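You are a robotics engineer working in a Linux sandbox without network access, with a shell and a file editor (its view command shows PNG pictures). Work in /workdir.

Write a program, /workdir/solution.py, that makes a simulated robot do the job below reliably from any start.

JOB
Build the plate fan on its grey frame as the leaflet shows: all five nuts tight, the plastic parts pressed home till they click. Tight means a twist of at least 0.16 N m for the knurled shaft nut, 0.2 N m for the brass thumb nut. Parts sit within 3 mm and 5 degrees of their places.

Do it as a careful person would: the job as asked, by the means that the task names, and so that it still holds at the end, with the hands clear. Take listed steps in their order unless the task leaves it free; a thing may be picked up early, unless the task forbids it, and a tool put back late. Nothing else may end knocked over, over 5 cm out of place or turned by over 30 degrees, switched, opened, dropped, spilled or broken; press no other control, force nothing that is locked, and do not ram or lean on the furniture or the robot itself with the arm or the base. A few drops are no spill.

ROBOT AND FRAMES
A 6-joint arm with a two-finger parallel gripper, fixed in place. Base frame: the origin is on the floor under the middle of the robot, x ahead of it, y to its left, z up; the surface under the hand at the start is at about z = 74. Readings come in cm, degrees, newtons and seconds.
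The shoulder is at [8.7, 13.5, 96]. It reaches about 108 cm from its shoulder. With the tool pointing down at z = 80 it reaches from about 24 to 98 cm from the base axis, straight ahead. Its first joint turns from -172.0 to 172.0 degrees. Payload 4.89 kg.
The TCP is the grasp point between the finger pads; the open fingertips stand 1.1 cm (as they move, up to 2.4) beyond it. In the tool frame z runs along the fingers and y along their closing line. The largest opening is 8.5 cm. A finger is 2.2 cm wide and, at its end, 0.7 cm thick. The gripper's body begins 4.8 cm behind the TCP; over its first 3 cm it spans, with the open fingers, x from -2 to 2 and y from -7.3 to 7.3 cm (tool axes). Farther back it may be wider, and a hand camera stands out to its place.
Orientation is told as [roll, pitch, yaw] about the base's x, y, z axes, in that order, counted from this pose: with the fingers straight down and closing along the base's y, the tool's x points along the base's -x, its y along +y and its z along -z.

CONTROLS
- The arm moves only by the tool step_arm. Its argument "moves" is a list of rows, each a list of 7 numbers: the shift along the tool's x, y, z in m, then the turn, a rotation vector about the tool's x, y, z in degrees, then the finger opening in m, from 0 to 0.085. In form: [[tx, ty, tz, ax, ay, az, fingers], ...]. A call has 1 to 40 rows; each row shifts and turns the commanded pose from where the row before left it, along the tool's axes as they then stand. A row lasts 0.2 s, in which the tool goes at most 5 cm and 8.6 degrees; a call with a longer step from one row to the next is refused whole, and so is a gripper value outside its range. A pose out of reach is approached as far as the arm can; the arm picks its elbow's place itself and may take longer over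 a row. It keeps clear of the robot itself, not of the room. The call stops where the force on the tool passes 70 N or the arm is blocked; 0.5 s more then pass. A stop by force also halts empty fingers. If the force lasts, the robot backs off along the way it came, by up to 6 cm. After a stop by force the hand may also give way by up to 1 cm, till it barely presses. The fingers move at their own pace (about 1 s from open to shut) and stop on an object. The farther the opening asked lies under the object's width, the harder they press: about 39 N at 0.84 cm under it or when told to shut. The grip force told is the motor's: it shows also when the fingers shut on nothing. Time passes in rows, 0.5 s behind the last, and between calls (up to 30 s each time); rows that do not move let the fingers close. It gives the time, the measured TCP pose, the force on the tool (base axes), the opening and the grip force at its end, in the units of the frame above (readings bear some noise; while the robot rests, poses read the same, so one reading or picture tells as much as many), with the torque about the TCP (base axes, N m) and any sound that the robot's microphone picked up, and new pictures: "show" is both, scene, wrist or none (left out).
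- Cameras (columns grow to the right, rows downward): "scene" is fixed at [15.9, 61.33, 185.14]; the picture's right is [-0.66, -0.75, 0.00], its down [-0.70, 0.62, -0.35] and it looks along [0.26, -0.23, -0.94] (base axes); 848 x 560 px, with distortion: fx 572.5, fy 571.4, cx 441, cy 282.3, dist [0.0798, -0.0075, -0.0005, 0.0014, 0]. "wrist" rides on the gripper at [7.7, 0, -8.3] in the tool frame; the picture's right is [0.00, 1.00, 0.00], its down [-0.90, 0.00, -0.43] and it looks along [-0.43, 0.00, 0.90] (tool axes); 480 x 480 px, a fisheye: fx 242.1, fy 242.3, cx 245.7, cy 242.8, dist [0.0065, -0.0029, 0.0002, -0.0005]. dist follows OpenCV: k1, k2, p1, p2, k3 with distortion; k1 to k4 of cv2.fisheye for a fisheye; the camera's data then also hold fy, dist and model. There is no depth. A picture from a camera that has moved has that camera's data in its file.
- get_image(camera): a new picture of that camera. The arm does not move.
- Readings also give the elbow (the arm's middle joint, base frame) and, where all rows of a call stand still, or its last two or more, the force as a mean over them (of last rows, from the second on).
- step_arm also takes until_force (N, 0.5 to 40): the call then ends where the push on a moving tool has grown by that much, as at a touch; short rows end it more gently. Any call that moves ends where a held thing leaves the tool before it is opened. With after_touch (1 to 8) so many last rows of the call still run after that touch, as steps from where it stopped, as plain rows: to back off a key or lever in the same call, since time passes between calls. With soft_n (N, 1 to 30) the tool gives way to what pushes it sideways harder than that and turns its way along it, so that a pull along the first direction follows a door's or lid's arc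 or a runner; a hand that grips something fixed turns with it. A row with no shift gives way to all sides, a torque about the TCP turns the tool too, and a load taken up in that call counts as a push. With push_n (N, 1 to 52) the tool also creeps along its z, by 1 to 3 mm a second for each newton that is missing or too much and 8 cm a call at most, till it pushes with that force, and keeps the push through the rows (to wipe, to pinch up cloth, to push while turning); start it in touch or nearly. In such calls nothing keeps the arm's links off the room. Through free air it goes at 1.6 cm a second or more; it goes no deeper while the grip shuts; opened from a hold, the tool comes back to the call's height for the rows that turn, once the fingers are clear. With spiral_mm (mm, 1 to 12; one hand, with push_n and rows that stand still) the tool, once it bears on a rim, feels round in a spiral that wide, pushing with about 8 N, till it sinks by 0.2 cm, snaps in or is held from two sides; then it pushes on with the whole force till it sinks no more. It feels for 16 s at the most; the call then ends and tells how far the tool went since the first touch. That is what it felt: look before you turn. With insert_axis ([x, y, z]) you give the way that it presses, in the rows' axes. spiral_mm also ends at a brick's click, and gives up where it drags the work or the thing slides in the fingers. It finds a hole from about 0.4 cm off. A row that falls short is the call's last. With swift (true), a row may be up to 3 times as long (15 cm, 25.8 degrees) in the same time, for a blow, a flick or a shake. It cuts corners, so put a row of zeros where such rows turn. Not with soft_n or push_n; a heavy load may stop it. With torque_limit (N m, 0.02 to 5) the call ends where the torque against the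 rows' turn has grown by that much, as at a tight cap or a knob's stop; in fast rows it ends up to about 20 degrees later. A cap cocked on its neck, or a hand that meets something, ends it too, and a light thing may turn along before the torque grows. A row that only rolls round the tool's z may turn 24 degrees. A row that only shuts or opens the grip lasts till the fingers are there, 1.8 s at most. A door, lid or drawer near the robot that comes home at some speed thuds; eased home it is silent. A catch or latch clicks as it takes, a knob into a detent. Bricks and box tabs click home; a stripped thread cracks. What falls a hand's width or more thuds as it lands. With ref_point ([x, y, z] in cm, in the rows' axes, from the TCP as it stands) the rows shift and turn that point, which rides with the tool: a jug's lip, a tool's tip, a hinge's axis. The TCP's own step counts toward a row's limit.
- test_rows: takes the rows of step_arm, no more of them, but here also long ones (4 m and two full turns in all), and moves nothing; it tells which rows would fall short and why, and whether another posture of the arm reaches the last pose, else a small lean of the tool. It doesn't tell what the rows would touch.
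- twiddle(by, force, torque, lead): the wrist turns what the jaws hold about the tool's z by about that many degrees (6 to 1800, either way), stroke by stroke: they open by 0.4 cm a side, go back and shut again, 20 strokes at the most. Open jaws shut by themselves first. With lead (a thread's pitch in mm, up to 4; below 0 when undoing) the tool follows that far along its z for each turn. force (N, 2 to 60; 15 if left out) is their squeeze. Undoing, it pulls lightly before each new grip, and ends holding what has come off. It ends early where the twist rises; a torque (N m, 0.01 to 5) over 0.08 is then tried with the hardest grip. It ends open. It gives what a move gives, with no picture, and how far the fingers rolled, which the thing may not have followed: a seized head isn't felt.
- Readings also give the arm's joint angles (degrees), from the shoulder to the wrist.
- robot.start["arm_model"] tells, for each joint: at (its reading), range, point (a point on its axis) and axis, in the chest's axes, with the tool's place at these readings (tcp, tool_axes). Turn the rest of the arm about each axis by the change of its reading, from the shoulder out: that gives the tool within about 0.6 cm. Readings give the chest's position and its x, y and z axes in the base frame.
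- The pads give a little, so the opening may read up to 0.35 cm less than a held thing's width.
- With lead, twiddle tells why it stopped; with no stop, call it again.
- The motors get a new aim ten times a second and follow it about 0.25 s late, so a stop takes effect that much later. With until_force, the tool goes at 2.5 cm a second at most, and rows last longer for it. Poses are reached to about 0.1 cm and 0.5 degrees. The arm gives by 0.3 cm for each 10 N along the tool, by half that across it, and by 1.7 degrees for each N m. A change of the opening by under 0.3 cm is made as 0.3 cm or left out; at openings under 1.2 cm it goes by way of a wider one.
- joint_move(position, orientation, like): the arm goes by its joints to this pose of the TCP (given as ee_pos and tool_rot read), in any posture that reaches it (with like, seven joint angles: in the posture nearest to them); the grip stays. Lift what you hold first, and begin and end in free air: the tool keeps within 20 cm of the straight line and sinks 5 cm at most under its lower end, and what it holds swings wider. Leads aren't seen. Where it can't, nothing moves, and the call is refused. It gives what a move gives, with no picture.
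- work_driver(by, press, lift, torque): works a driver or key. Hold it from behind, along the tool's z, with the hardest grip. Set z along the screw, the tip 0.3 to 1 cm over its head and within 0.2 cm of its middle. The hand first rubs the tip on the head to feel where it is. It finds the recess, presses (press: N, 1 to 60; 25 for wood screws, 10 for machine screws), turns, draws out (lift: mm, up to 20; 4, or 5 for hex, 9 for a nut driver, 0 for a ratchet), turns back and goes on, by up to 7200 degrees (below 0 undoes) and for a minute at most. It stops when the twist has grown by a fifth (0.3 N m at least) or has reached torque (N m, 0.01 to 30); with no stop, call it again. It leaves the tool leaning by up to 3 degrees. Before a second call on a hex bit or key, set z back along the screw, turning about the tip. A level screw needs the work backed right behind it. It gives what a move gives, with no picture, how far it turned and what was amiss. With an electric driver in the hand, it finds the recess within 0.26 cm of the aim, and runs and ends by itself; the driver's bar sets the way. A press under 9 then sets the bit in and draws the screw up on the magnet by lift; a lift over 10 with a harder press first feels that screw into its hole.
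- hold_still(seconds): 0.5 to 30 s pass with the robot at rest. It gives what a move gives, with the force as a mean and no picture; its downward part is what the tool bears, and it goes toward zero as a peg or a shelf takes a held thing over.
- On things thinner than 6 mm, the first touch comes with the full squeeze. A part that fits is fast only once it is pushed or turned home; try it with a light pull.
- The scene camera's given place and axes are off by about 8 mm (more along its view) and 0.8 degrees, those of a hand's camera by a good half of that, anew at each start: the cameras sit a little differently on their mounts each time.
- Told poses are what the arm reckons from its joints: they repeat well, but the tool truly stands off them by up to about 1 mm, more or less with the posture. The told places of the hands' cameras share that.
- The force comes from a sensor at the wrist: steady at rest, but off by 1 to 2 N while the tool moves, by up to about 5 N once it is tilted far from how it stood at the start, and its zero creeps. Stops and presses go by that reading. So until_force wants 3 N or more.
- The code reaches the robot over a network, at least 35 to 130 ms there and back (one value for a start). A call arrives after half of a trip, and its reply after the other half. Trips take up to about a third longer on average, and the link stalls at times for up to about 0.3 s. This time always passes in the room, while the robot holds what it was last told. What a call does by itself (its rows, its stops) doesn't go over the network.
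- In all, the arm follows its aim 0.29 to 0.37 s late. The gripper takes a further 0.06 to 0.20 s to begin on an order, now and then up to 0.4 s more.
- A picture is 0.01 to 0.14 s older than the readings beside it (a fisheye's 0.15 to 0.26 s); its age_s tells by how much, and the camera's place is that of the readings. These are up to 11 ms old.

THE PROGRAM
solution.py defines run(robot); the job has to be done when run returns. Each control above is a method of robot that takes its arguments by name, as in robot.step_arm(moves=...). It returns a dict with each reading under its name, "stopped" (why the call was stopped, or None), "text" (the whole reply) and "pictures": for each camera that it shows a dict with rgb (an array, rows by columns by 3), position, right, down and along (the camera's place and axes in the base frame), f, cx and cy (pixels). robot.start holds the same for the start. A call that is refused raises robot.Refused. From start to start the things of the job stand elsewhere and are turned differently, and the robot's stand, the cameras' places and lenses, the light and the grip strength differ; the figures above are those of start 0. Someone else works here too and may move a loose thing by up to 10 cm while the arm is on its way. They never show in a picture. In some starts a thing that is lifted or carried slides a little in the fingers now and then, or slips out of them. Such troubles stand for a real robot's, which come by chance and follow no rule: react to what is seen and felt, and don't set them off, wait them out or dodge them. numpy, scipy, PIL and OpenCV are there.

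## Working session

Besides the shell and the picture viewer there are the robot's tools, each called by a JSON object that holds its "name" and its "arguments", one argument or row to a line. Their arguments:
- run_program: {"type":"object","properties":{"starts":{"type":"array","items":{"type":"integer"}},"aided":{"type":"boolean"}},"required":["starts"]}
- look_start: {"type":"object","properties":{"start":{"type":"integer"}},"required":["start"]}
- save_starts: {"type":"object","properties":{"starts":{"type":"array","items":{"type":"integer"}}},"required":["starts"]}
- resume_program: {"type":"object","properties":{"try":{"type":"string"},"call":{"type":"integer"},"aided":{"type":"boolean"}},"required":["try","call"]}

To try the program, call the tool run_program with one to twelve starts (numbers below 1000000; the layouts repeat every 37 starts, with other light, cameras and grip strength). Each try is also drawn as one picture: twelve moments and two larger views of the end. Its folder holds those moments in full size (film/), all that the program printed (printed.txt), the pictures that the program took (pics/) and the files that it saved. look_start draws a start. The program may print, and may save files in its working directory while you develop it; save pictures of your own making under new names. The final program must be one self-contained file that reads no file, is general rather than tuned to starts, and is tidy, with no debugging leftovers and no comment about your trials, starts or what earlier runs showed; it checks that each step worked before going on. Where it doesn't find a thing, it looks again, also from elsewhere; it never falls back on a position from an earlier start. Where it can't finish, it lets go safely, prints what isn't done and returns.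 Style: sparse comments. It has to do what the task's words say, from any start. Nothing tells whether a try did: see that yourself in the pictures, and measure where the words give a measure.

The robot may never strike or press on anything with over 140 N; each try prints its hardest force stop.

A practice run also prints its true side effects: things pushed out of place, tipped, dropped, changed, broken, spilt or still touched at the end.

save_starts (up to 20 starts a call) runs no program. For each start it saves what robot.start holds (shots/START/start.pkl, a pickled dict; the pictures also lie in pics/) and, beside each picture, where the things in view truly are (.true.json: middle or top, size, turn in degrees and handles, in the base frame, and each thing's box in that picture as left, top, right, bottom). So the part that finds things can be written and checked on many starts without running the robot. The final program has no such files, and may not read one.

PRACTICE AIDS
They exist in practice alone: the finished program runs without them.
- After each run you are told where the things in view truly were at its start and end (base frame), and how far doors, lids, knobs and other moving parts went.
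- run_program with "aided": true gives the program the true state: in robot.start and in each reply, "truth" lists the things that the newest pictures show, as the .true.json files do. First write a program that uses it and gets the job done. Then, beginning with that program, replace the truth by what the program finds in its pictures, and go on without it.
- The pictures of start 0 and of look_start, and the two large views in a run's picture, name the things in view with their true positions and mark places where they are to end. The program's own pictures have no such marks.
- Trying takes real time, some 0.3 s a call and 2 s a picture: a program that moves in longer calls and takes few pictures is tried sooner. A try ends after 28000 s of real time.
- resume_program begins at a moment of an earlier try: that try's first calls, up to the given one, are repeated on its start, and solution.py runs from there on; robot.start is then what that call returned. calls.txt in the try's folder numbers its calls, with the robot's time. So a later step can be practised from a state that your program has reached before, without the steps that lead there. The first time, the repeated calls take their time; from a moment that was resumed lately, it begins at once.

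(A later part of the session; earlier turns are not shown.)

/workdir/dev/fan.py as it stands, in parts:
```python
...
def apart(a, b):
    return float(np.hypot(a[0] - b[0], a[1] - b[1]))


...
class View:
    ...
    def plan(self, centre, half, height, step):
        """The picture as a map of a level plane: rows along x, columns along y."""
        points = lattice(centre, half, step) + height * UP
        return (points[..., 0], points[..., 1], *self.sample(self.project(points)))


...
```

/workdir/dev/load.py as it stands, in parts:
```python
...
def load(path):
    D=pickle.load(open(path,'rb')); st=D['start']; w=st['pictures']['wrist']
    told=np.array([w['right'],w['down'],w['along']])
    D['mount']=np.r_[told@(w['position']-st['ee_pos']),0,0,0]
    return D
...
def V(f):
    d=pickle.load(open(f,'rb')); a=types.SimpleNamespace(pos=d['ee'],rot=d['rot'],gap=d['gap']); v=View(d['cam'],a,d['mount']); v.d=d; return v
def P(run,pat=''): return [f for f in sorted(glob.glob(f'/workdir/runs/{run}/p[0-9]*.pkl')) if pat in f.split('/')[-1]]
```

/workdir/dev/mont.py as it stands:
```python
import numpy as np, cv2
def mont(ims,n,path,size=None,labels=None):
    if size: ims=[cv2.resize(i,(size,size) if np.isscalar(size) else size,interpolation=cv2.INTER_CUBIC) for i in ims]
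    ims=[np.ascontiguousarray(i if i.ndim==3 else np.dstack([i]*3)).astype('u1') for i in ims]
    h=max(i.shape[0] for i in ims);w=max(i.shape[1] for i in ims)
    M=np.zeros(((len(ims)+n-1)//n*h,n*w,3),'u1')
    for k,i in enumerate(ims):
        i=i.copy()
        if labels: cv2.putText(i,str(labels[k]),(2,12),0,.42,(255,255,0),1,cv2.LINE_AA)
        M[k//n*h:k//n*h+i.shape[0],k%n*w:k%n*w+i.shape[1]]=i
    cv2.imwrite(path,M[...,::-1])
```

View /workdir/dev/a.png

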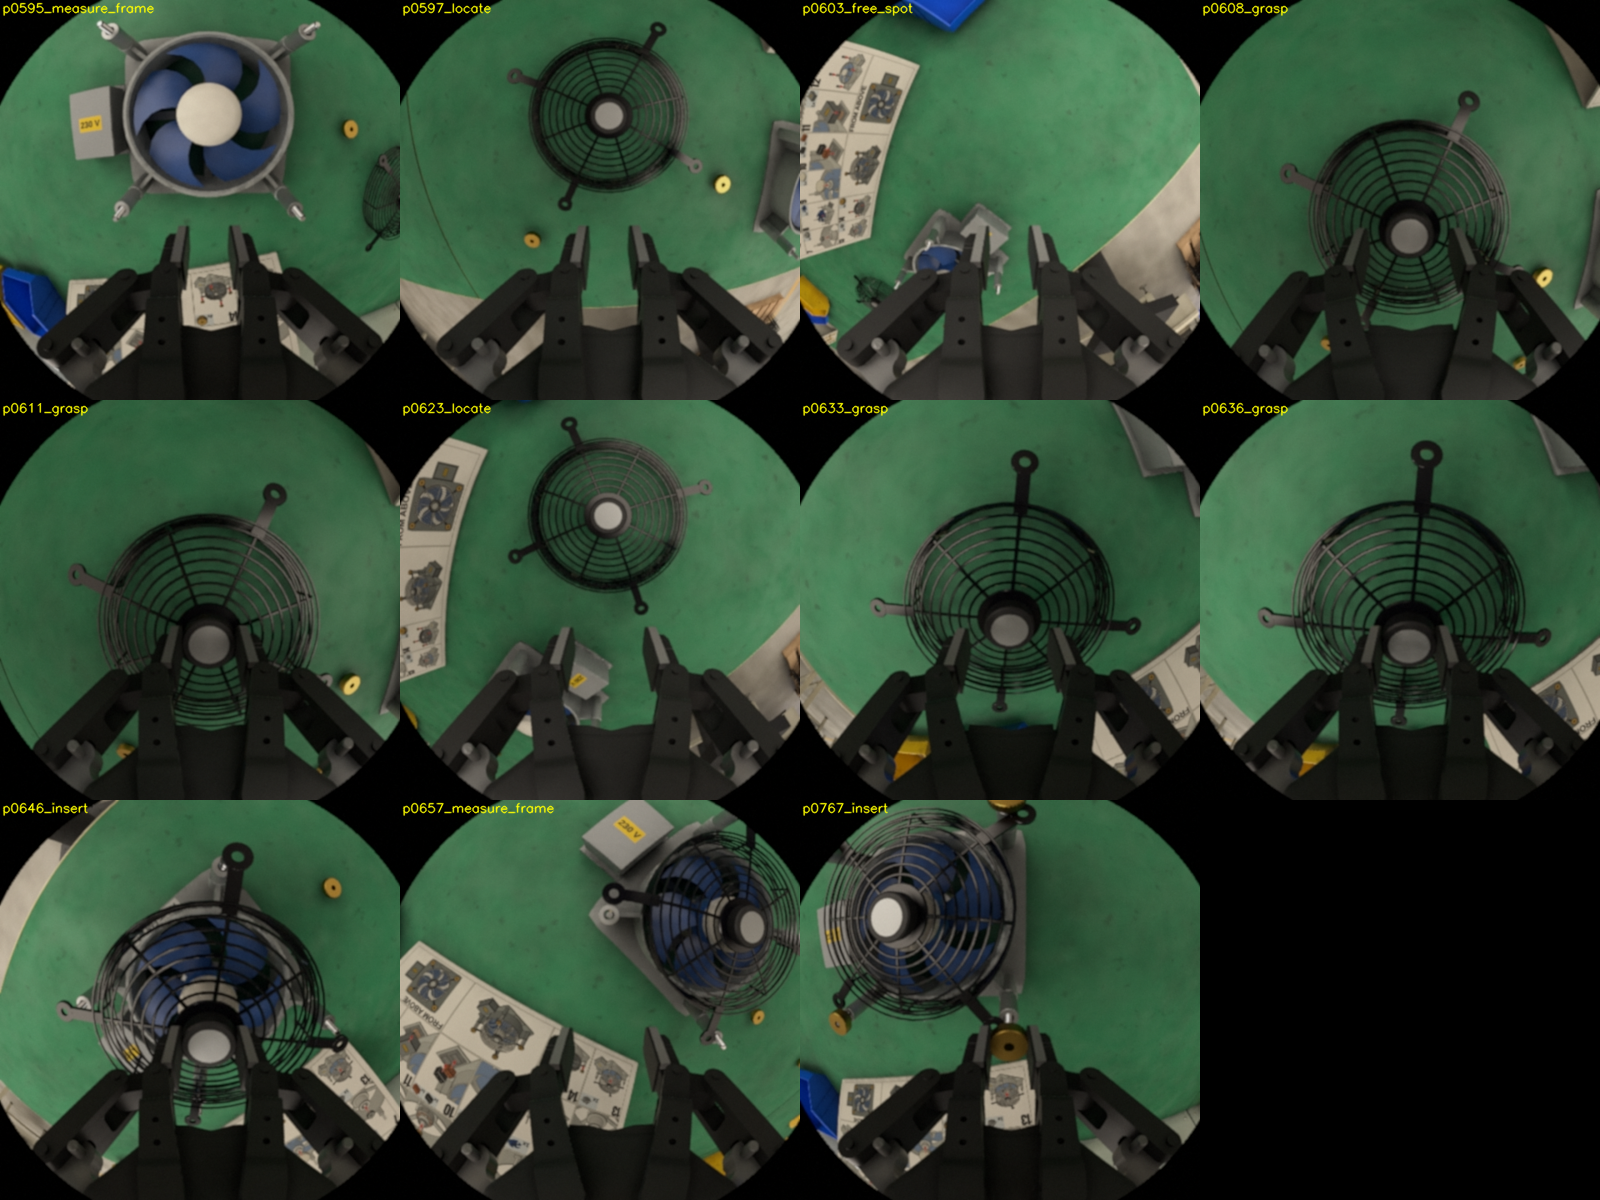

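```bash
cd /workdir; grep -h "lower" runs/018*/events.txt | grep True | sed 's/@(.*) ->//' | awk '{k=$3; if($4!="True")k=k $4; for(i=1;i<=NF;i++) if($i=="foot") v=$(i+1); if(!(k in lo)||v+0<lo[k])lo[k]=v+0; if(v+0>hi[k])hi[k]=v+0} END{for(k in lo)print k,lo[k],hi[k]}' | tr '\n' ';'; echo; grep -h "feel_top" runs/018*/events.txt | awk '{k=$3; sub(/@.*/,"",k); v=$NF; if(!(k in lo)||v+0<lo[k])lo[k]=v+0; if(v+0>hi[k])hi[k]=v+0} END{for(k in lo)print k,lo[k],hi[k]}' | tr '\n' ';'; echo; grep -h "left the tool" runs/018*/log.txt | grep -v "g4.[45]" | sed 's/| joints allow[^|]*//' | cut -c1-175; cd dev; cat >> load.py <<'E'
def tile(f,name,half=4,h=None,idx=0):
    v=V(f); ts=sorted([q for q in v.d['truth'] if name in q['name']],key=lambda q:apart(q['centre'],v.pos)); t=ts[idx]
    x,y,rgb,seen=v.plan(t['centre'],half,(t['foot_top_z'][1]-74) if h is None else h,half/100); return np.clip(rgb,0,255).astype('u1'),t
def byn(run,n,pat): return [f for f in P(run,pat) if pickle.load(open(f,'rb'))['n']==n]
E
python3 - <<'E'
from load import *
ims=[];lab=[]
for run,n,name in [(f'018_start{s}',7,'cap') for s in (37,7,45)]+[(f'018_start{s}',9,'capacitor') for s in (37,7,45,41)]+[(f'018_start{s}',8,'block') for s in (37,7,45)]+[('018_start37',10,'cover')]:
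    im,t=tile(byn(run,n,'locate')[0],name if name!='cap' else 'nose',3.5 if n!=10 else 5); ims.append(im); lab.append(run[9:]+name)
for f in byn('018_start6',7,'locate')[-3:]: im,t=tile(f,'nose',3.5); ims.append(im); lab.append(str(t['tilt'])); print(t)
for f in P('017_start7','locate')[-3:]: im,t=tile(f,'block',3.5); ims.append(im); lab.append(str(t['tilt']))
im,t=tile(P('018_start41','slip')[-1],'sleeve',3.5,0.8); ims.append(im); lab.append('sl')
mont(ims,6,'a.png',size=240,labels=lab)
E
```

```text
rotor 0.94 1;guard 5.74 6.02;spacer 4.16 4.23;capacitor 0.98 1.05;stator 0.57 0.62;shaftnut 7.14 7.22;bearing 3.17 5.44;thumbnut 10.14 10.22;terminalblock 0.89 1.04;cover 0.5 0.55;impeller 3.63 3.67;sleeve 5.56 5.63;nosecap 6.84 6.9;
capacitor 1.09 1.24;terminal 0.92 1.17;shaft 6.41 6.57;nose 6.81 6.91;thumb 9.59 9.65;cover 0.57 0.69;impeller 3.64 3.76;
291 step 5  p[52.39, 42.08, 11.77] r[-0.2, 0.0, 0.5] F[-0.3, 0.2, 0.0] M[-0.05, -0.03, 0.03] g4.29/0.2 | stopped in row 3: the held thing left the tool; the commanded pose is 
447 step 18  p[64.71, 17.08, 17.03] r[-0.4, 0.0, -1.2] F[-1.5, -0.7, 0.6] M[0.11, -0.2, -0.01] g3.92/0.0 | heard: thud | stopped in row 4: the held thing left the tool; the co
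571 step 9  p[31.22, 80.09, 16.33] r[0.0, 0.0, 170.0] F[-0.8, -1.5, 0.0] M[0.21, -0.07, -0.03] g0.0/32.7 | stopped in row 9: the held thing left the tool; the commanded pose i
352 step 9  p[53.76, 57.71, 10.44] r[0.0, 0.3, -124.4] F[0.5, -0.3, 0.2] M[0.02, 0.05, -0.02] g0.59/0.0 | stopped in row 5: the held thing left the tool; the commanded pose is
203 step 9  p[56.77, 24.39, 12.62] r[0.1, 0.0, -9.6] F[-0.2, -0.2, -0.3] M[0.04, -0.05, -0.02] g2.63/0.0 | stopped in row 5: the held thing left the tool; the commanded pose i
304 step 5  p[71.37, 56.19, 11.7] r[-0.2, -0.4, -0.8] F[-0.3, -0.1, -0.5] M[0.02, -0.03, -0.01] g4.39/0.0 | stopped in row 4: the held thing left the tool; the commanded pose 
750 step 9  p[77.06, 17.07, 19.27] r[-0.1, 0.0, 4.7] F[-0.5, 0.0, -0.6] M[-0.02, -0.1, 0.0] g2.09/0.1 | stopped in row 9: the held thing left the tool; the commanded pose is n
278 step 18  p[44.79, -38.43, 15.75] r[-0.3, 0.3, -67.6] F[-0.3, 0.4, -0.5] M[-0.1, -0.03, 0.02] g3.66/0.0 | heard: thud | stopped in row 8: the held thing left the tool; the 
{'name': 'white nose cap', 'centre': [46.6, -43.3, 75.0], 'size': [5.2, 5.2, 2.0], 'yaw': 109.0, 'tilt': 180, 'foot_top_z': [74.0, 75.9]}
{'name': 'white nose cap', 'centre': [46.7, -43.3, 75.0], 'size': [5.2, 5.2, 2.0], 'yaw': 109.0, 'tilt': 180, 'foot_top_z': [74.0, 75.9]}Traceback (most recent call last):
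  File "<stdin>", line 5, in <module>
  File "/workdir/dev/load.py", line 25, in tile
    v=V(f); ts=sorted([q for q in v.d['truth'] if name in q['name']],key=lambda q:apart(q['centre'],v.pos)); t=ts[idx]
                                                                                                               ~~^^^^^
IndexError: list index out of range
```

View /workdir/dev/a.png

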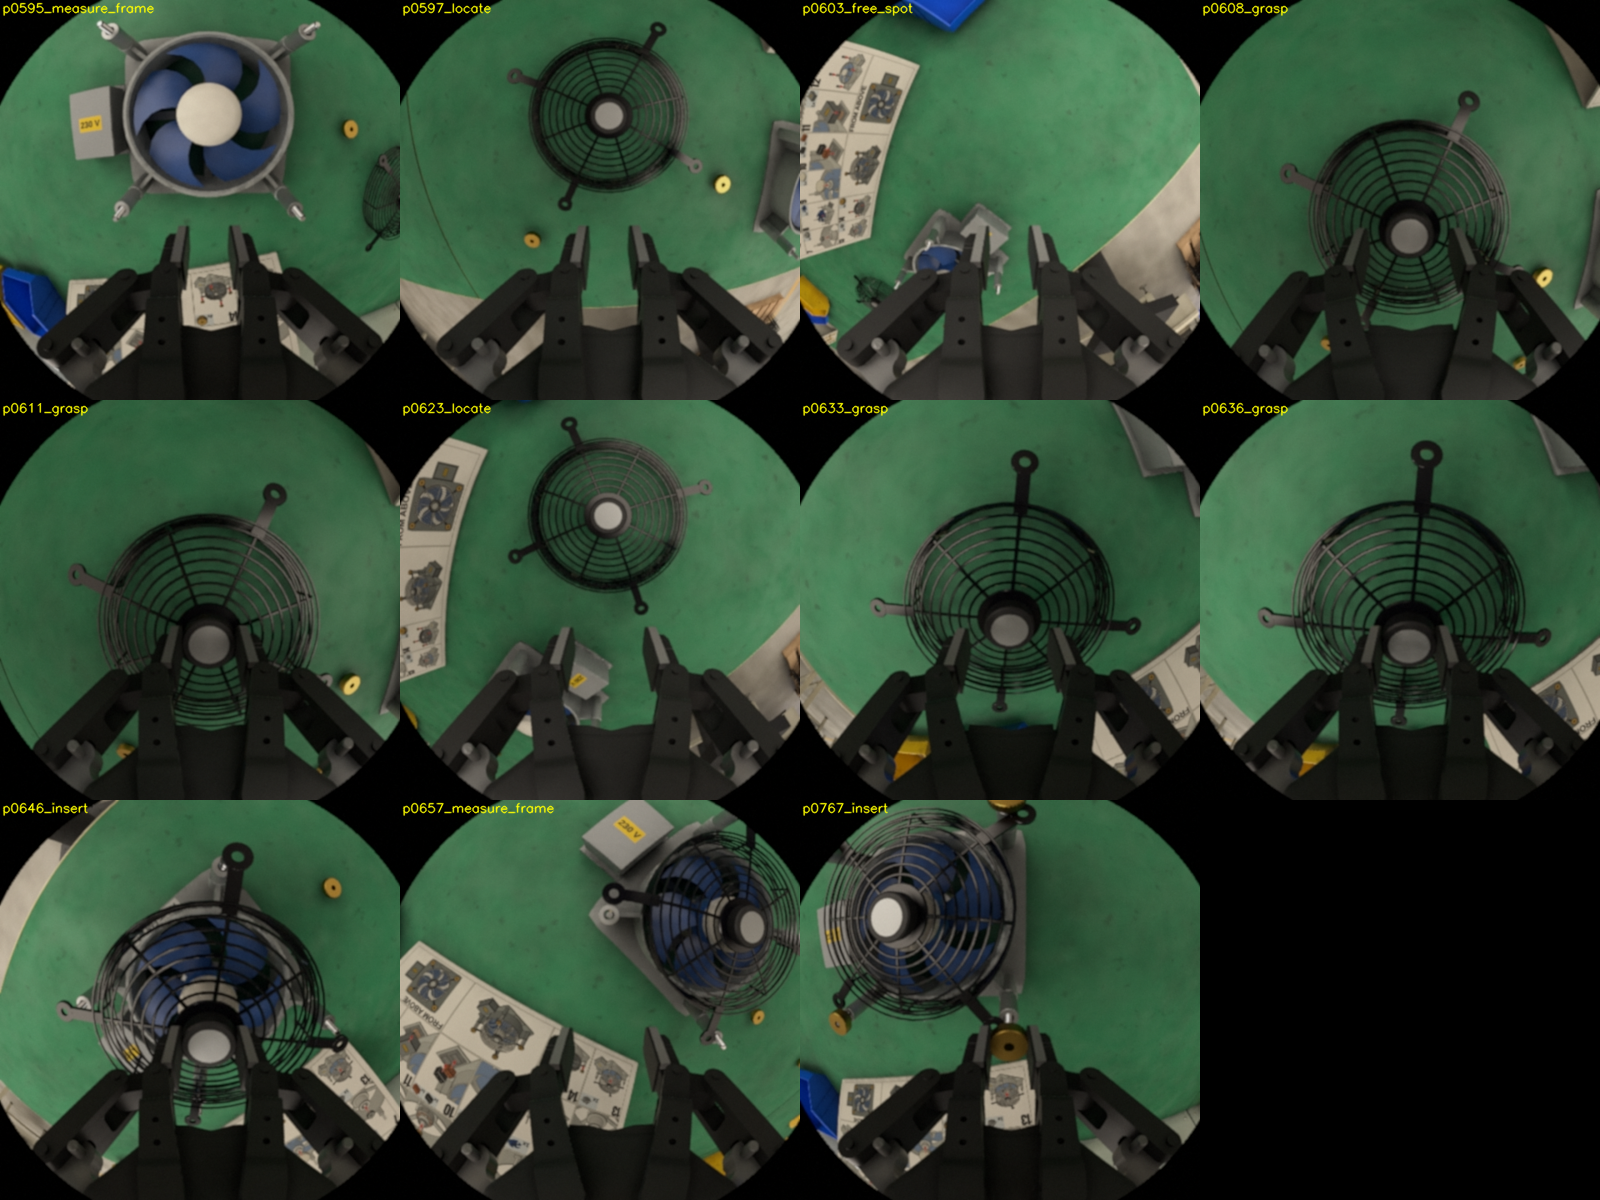

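```bash
cd /workdir/dev; wc -l src/*.py; cat src/a_head.py src/a_models.py
```

```text
   58 src/a_head.py
  193 src/a_models.py
  110 src/b_arm.py
  327 src/c_view.py
  238 src/d_site.py
  231 src/e_job.py
 1157 total
"""Builds the plate fan on its frame. Lengths in cm, angles in degrees, heights over the bench."""
from dataclasses import dataclass

import cv2
import numpy as np
from scipy.ndimage import binary_fill_holes, distance_transform_edt
from scipy.optimize import least_squares
from scipy.spatial.transform import Rotation

BENCH = 74.0
SAFE = 13.0           # the frame and the parts all stand lower than this
DOWN = np.diag([-1.0, 1.0, -1.0])
UP = np.array([0.0, 0.0, 1.0])


class Failed(Exception):
    pass


def spin(yaw):
    return Rotation.from_euler("z", yaw, degrees=True).as_matrix()


def attitude(yaw, tilt=0.0):
    """Tool axes; a positive tilt swings the fingers toward the camera's side."""
    return spin(yaw) @ Rotation.from_euler("y", tilt, degrees=True).as_matrix() @ DOWN


def heading(angle):
    return np.array([np.cos(np.radians(angle)), np.sin(np.radians(angle))])


def bearing_of(v):
    return np.degrees(np.arctan2(v[1], v[0]))


def wrap(angle, period=360.0):
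    return (angle + period / 2) % period - period / 2


def at(xy, height):
    return np.array([xy[0], xy[1], BENCH + height])


def apart(a, b):
    return float(np.hypot(a[0] - b[0], a[1] - b[1]))


def placed(points, pose):
    """Points given in a thing's own axes, for the thing standing at pose (x, y, yaw)."""
    return np.asarray(points, float) @ spin(pose[2]).T + at(pose, 0)


def tip_length(gap):
    """How far the fingertips stand beyond the TCP."""
    return np.sqrt(5.75 ** 2 - (gap / 2 - 0.55) ** 2) - 3.33


MAT = (60, 112, 78)
STEEL, WHITE, BLACK, BRASS, BLUE = (140, 140, 140), (220, 215, 205), (14, 14, 14), (165, 125, 42), (45, 72, 130)
SHADE = (20, 36, 26)
PALE, WARM, COOL, DARK = (1.0, -0.3, 0.3), (1.0, 0.0, -0.5), (-0.3, -0.3, 1.0), (0.3, -1.0, 0.0)


@dataclass(frozen=True)
class Kind:
    name: str
    top: float        # height of the face that the camera measures
    face: tuple       # (half size, colour) from the outside in; a half size is a radius or (along, across)
    rims: tuple       # half sizes of the face's outer and inner edge
    tint: tuple       # colour direction in which the face differs from what lies round it
    width: float      # between the fingers
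    tips: float       # height of the fingertips when they hold it
    bulk: float       # radius of all of it

    @property
    def square(self):
        return isinstance(self.rims[0], tuple)

    @property
    def height(self):
        return 2.0 if self is CAP else self.top

    def sides(self):
        """The hand's turns against the part at which it can be held, each with the width there."""
        if self.square:
            return [(turn, 2 * self.rims[0][turn % 180 == 0]) for turn in (0, 90, 180, 270)]
        return [(turn, self.width) for turn in range(0, 360, 10)]

    @property
    def period(self):
        """The turn after which it fits again; 0 for a round part."""
        return 180 if self.square else 90 if self is GUARD else 0


STATOR = Kind("stator", 2.38, ((2.5, (190, 180, 170)), (2.3, (130, 72, 38)), (1.52, WHITE), (1.0, SHADE)),
              (1.52, 1.0), (0.0, 0.5, 0.5), 5.1, 1.0, 2.6)
BEARING = Kind("bearing", 0.98, ((1.6, STEEL), (1.35, (58, 55, 57)), (0.88, STEEL), (0.6, SHADE)),
               (1.58, 0.62), PALE, 3.2, 0.2, 1.6)
SPACER = Kind("spacer", 1.13, ((0.93, BRASS), (0.62, SHADE)), (0.92, 0.62), WARM, 1.85, 0.25, 1.0)
ROTOR = Kind("rotor", 5.68, ((2.55, STEEL), (1.17, BLACK)), (2.1, 1.17), PALE, 4.15, 3.5, 3.1)
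NUT = Kind("shaft nut", 1.5, ((1.35, STEEL), (0.39, BLACK)), (1.35, 0.39), PALE, 2.7, 0.3, 1.4)
IMPELLER = Kind("impeller", 3.2, ((6.2, (62, 88, 122)), (2.58, BLUE), (2.12, (20, 36, 40))),
                (2.58, 2.12), COOL, 5.15, 2.5, 7.5)
CAP = Kind("nose cap", 1.3, ((2.6, WHITE),), (2.61,), PALE, 5.2, 0.3, 2.6)
CAPACITOR = Kind("capacitor", 2.52, (((1.8, 1.0), (52, 49, 50)),), ((1.8, 1.0),), DARK, 2.0, 1.0, 2.1)
BLOCK = Kind("terminal block", 2.19, (((1.5, 0.9), (200, 112, 50)), ((1.2, 0.25), (170, 140, 120))),
             ((1.5, 0.89),), WARM, 1.8, 0.9, 1.8)
COVER = Kind("cover", 3.85, (((2.7, 3.9), STEEL), ((1.5, 0.7), (190, 160, 40))), ((2.7, 3.9),), PALE, 5.4, 1.9, 4.8)
SLEEVE = Kind("sleeve", 3.56, ((0.8, STEEL), (0.32, BLACK)), (0.79, 0.32), PALE, 1.6, 1.5, 0.8)
GUARD = Kind("guard", 5.0, ((5.5, (34, 58, 42)), (2.1, (22, 22, 22)), (1.3, STEEL)), (1.3,), (0.4, 0.3, 0.3), 3.6, 4.05, 12.2)
THUMB = Kind("thumb nut", 1.5, ((1.2, BRASS), (0.3, BLACK)), (1.2, 0.3), WARM, 2.4, 0.3, 1.2)
SPINDLE = Kind("shaft", 7.8, (), (0.6,), PALE, 1.2, 4.2, 0.6)

# The frame's own axes: the origin under the shaft, x toward the terminal box.
SHAFT, BOX = (0.0, 0.0), (13.0, 0.0)
STUDS = ((8.0, 8.0), (-8.0, -8.0), (8.0, -8.0), (-8.0, 8.0))


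@dataclass(frozen=True)
class Step:
    kind: Kind
    place: tuple
    clear: float          # heights of the part's foot: just over what it goes onto,
    snug: float           # where the close fit begins,
    rest: float           # where it comes to rest,
    home: float           # and when it is pressed or screwed home
    pressed: bool = False
    pitch: float = 0.0    # mm
    twist: float = 0.0    # N m


LEAFLET = (
    Step(STATOR, SHAFT, 7.8, 3.2, 0.6, 0.6),
    Step(BEARING, SHAFT, 7.8, 6.4, 3.2, 3.2),
    Step(SPACER, SHAFT, 7.8, 6.4, 4.2, 4.2),
    Step(BEARING, SHAFT, 7.8, 6.4, 5.4, 5.4),
    Step(ROTOR, SHAFT, 7.8, 4.2, 0.95, 0.95),
    Step(NUT, SHAFT, 7.8, 7.8, 7.2, 6.45, pitch=1.25, twist=0.23),
    Step(IMPELLER, SHAFT, 8.0, 6.7, 3.65, 3.45, pressed=True),
    Step(CAP, SHAFT, 8.0, 8.0, 6.87, 6.7, pressed=True),
    Step(BLOCK, (13.0, -1.8), 1.5, 1.5, 1.0, 0.85, pressed=True),
    Step(CAPACITOR, (13.0, 1.8), 3.2, 1.5, 1.0, 0.85, pressed=True),
    Step(COVER, BOX, 3.6, 3.6, 0.55, 0.42, pressed=True),
    *(Step(SLEEVE, stud, 11.0, 11.0, 5.6, 5.6) for stud in STUDS),
    Step(GUARD, SHAFT, 7.8, 7.8, 6.0, 6.0),
    *(Step(THUMB, stud, 11.0, 11.0, 10.2, 9.55, pitch=1.0, twist=0.29) for stud in STUDS))


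def rim(half, height, side, tint, centre=(0.0, 0.0), hole=False):
    """Edge points of a round or square face: x, y, z, outward normal, height of the side below, tint."""
    if isinstance(half, tuple):
        runs = []
        for k, (nx, ny) in enumerate(((1, 0), (0, 1), (-1, 0), (0, -1))):
            out, run = half[k % 2], half[1 - k % 2]
            t = np.linspace(0.25 - run, run - 0.25, int(4 * run) + 5)
            runs.append(np.c_[nx * out - ny * t, ny * out + nx * t, 0 * t + nx, 0 * t + ny])
        xy, normal = np.hsplit(np.vstack(runs), 2)
    else:
        normal = heading(np.linspace(0, 360, int(12 * half) + 20, endpoint=False)).T
        xy = half * normal
    ones = np.ones((len(xy), 1))
    return np.hstack([xy + centre, height * ones, -normal if hole else normal, 0 * ones, side * ones, ones * tint])


def part_rims(kind):
    edges = [rim(half, kind.top, kind.top, kind.tint, hole=i > 0) for i, half in enumerate(kind.rims)]
    if kind is ROTOR:
        return edges[1]
    if kind is GUARD:
        lugs = np.vstack([rim(0.86, 3.55, 0.0, DARK, stud) for stud in STUDS])
        edges.append(lugs[np.hypot(lugs[:, 0], lugs[:, 1]) > 10.8])
    return np.vstack(edges)


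def frame_rims():
    plate, tab = rim((10.0, 10.0), 0.4, 0.4, PALE), rim((3.1, 4.46), 0.35, 0.35, PALE, (13.1, 0.0))
    hub = rim(3.13, 0.55, 0.55, PALE)
    spokes = np.vstack([rim(half, 0.55, 0.55, PALE) for half in ((7.2, 0.52), (0.52, 7.2))])
    return np.vstack([
        rim(8.35, 5.5, 5.0, PALE), rim(7.75, 5.5, 5.5, PALE, hole=True),
        plate[(np.abs(plate[:, :2]).min(1) < 9) & ((plate[:, 0] < 9.9) | (np.abs(plate[:, 1]) > 5))],
        tab[tab[:, 0] > 10.3], hub[np.abs(hub[:, :2]).min(1) > 0.8],
        spokes[(np.abs(spokes[:, :2]).max(1) > 3.4) & (np.abs(spokes[:, :2]).max(1) < 7.1)],
        rim((2.4, 3.6), 0.7, 0.3, (-0.4, -0.3, -0.3), BOX),
        *(rim(0.89, 5.5, 5.0, PALE, stud) for stud in STUDS)])


def frame_relief(x, y, fitted=()):
    """Height of the frame, with the parts of the fitted steps, at points in the frame's axes."""
    r = np.hypot(x, y)
    corner = np.hypot(np.abs(x) - 8, np.abs(y) - 8)
    rib = (np.abs(np.abs(x) - np.abs(y)) < 0.45) & (r > 8) & (r < 11)
    solids = [((np.maximum(np.abs(x), np.abs(y)) < 10) & (r > 7.75), 0.4),
              ((np.abs(x - 13.1) < 3.1) & (np.abs(y) < 4.45), 0.35),
              ((np.abs(x - 13) < 2.4) & (np.abs(y) < 3.6), 0.7),
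              ((r < 3.13) | ((np.minimum(np.abs(x), np.abs(y)) < 0.5) & (r < 8)), 0.55),
              ((np.abs(r - 8.05) < 0.3) | (corner < 0.9) | rib, 5.5),
              (r < 1.0, 3.2), (r < 0.6, 7.8), (corner < 0.35, 11.0)]
    for step in fitted:
        solids += part_solids(step.kind, x - step.place[0], y - step.place[1], step.home)
    return np.max([mask * height for mask, height in solids], axis=0)


def beyond_frame(points):
    """How far points in the frame's axes lie outside its plate."""
    x, y = points[..., 0], np.abs(points[..., 1])
    return np.minimum(np.maximum(np.abs(x), y) - 10, np.maximum(np.abs(x - 13.1) - 3.1, y - 4.5))


def part_solids(kind, x, y, foot=0.0):
    r = np.hypot(x, y)
    if kind.square:
        return [((np.abs(x) < kind.rims[0][0]) & (np.abs(y) < kind.rims[0][1]), foot + kind.top)]
    if kind is GUARD:
        lugs = (np.abs(np.abs(x) - np.abs(y)) < 1.2) & (r < 12.2)
        return [(lugs | (r < 8.5), foot + 3.7), (r < 1.7, foot + 5.0)]
    if kind in (ROTOR, IMPELLER):
        return [(r < kind.bulk, foot + 2.55), (r < kind.width / 2, foot + kind.top)]
    return [(r < kind.bulk, foot + kind.height)]


def hand_boxes(gap):
    """The hand as boxes (low corner, high corner) in the tool's axes; the finger parts come first."""
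    tip, inner = tip_length(gap), gap / 2
    fingers = [((-1.1, inner, tip - 1.8), (1.1, inner + 0.85, tip)),
               ((-1.4, inner, tip - 3.8), (1.4, inner + 1.5, tip - 1.8)),
               ((-2.0, inner - 0.2, tip - 5.8), (2.0, inner + 3.1, tip - 3.8)),
               ((-2.0, min(inner - 0.6, 1.0), -9.0), (2.0, max(inner + 3.1, 6.5), tip - 5.6))]
    mirrored = [((a[0], -b[1], a[2]), (b[0], -a[1], b[2])) for a, b in fingers]
    return np.array(fingers + mirrored + [((-2.0, -4.0, -8.0), (2.0, 4.0, -4.8)), ((-3.8, -4.3, -15.0), (3.8, 4.3, -7.8)),
                                          ((3.0, -2.6, -13.0), (10.2, 2.6, -7.0)), ((-6.5, -6.5, -32.0), (6.5, 6.5, -15.0))])


def hand_points(gap):
    grid = np.indices((4, 4, 4)).reshape(3, -1).T / 3
    return np.array([low + grid * (high - low) for low, high in hand_boxes(gap)])


def local(points, pose):
    """Points of the room in the axes of a thing that stands at pose."""
    return (points - at(pose, 0)) @ spin(pose[2])


def lattice(centre, half, step):
    """A square of points on the bench: rows along x, columns along y."""
    ticks = np.arange(-int(half / step), int(half / step) + 1) * step
    x, y = np.meshgrid(ticks + centre[0], ticks + centre[1], indexing="ij")
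    return np.dstack([x, y, 0 * x + BENCH])
```

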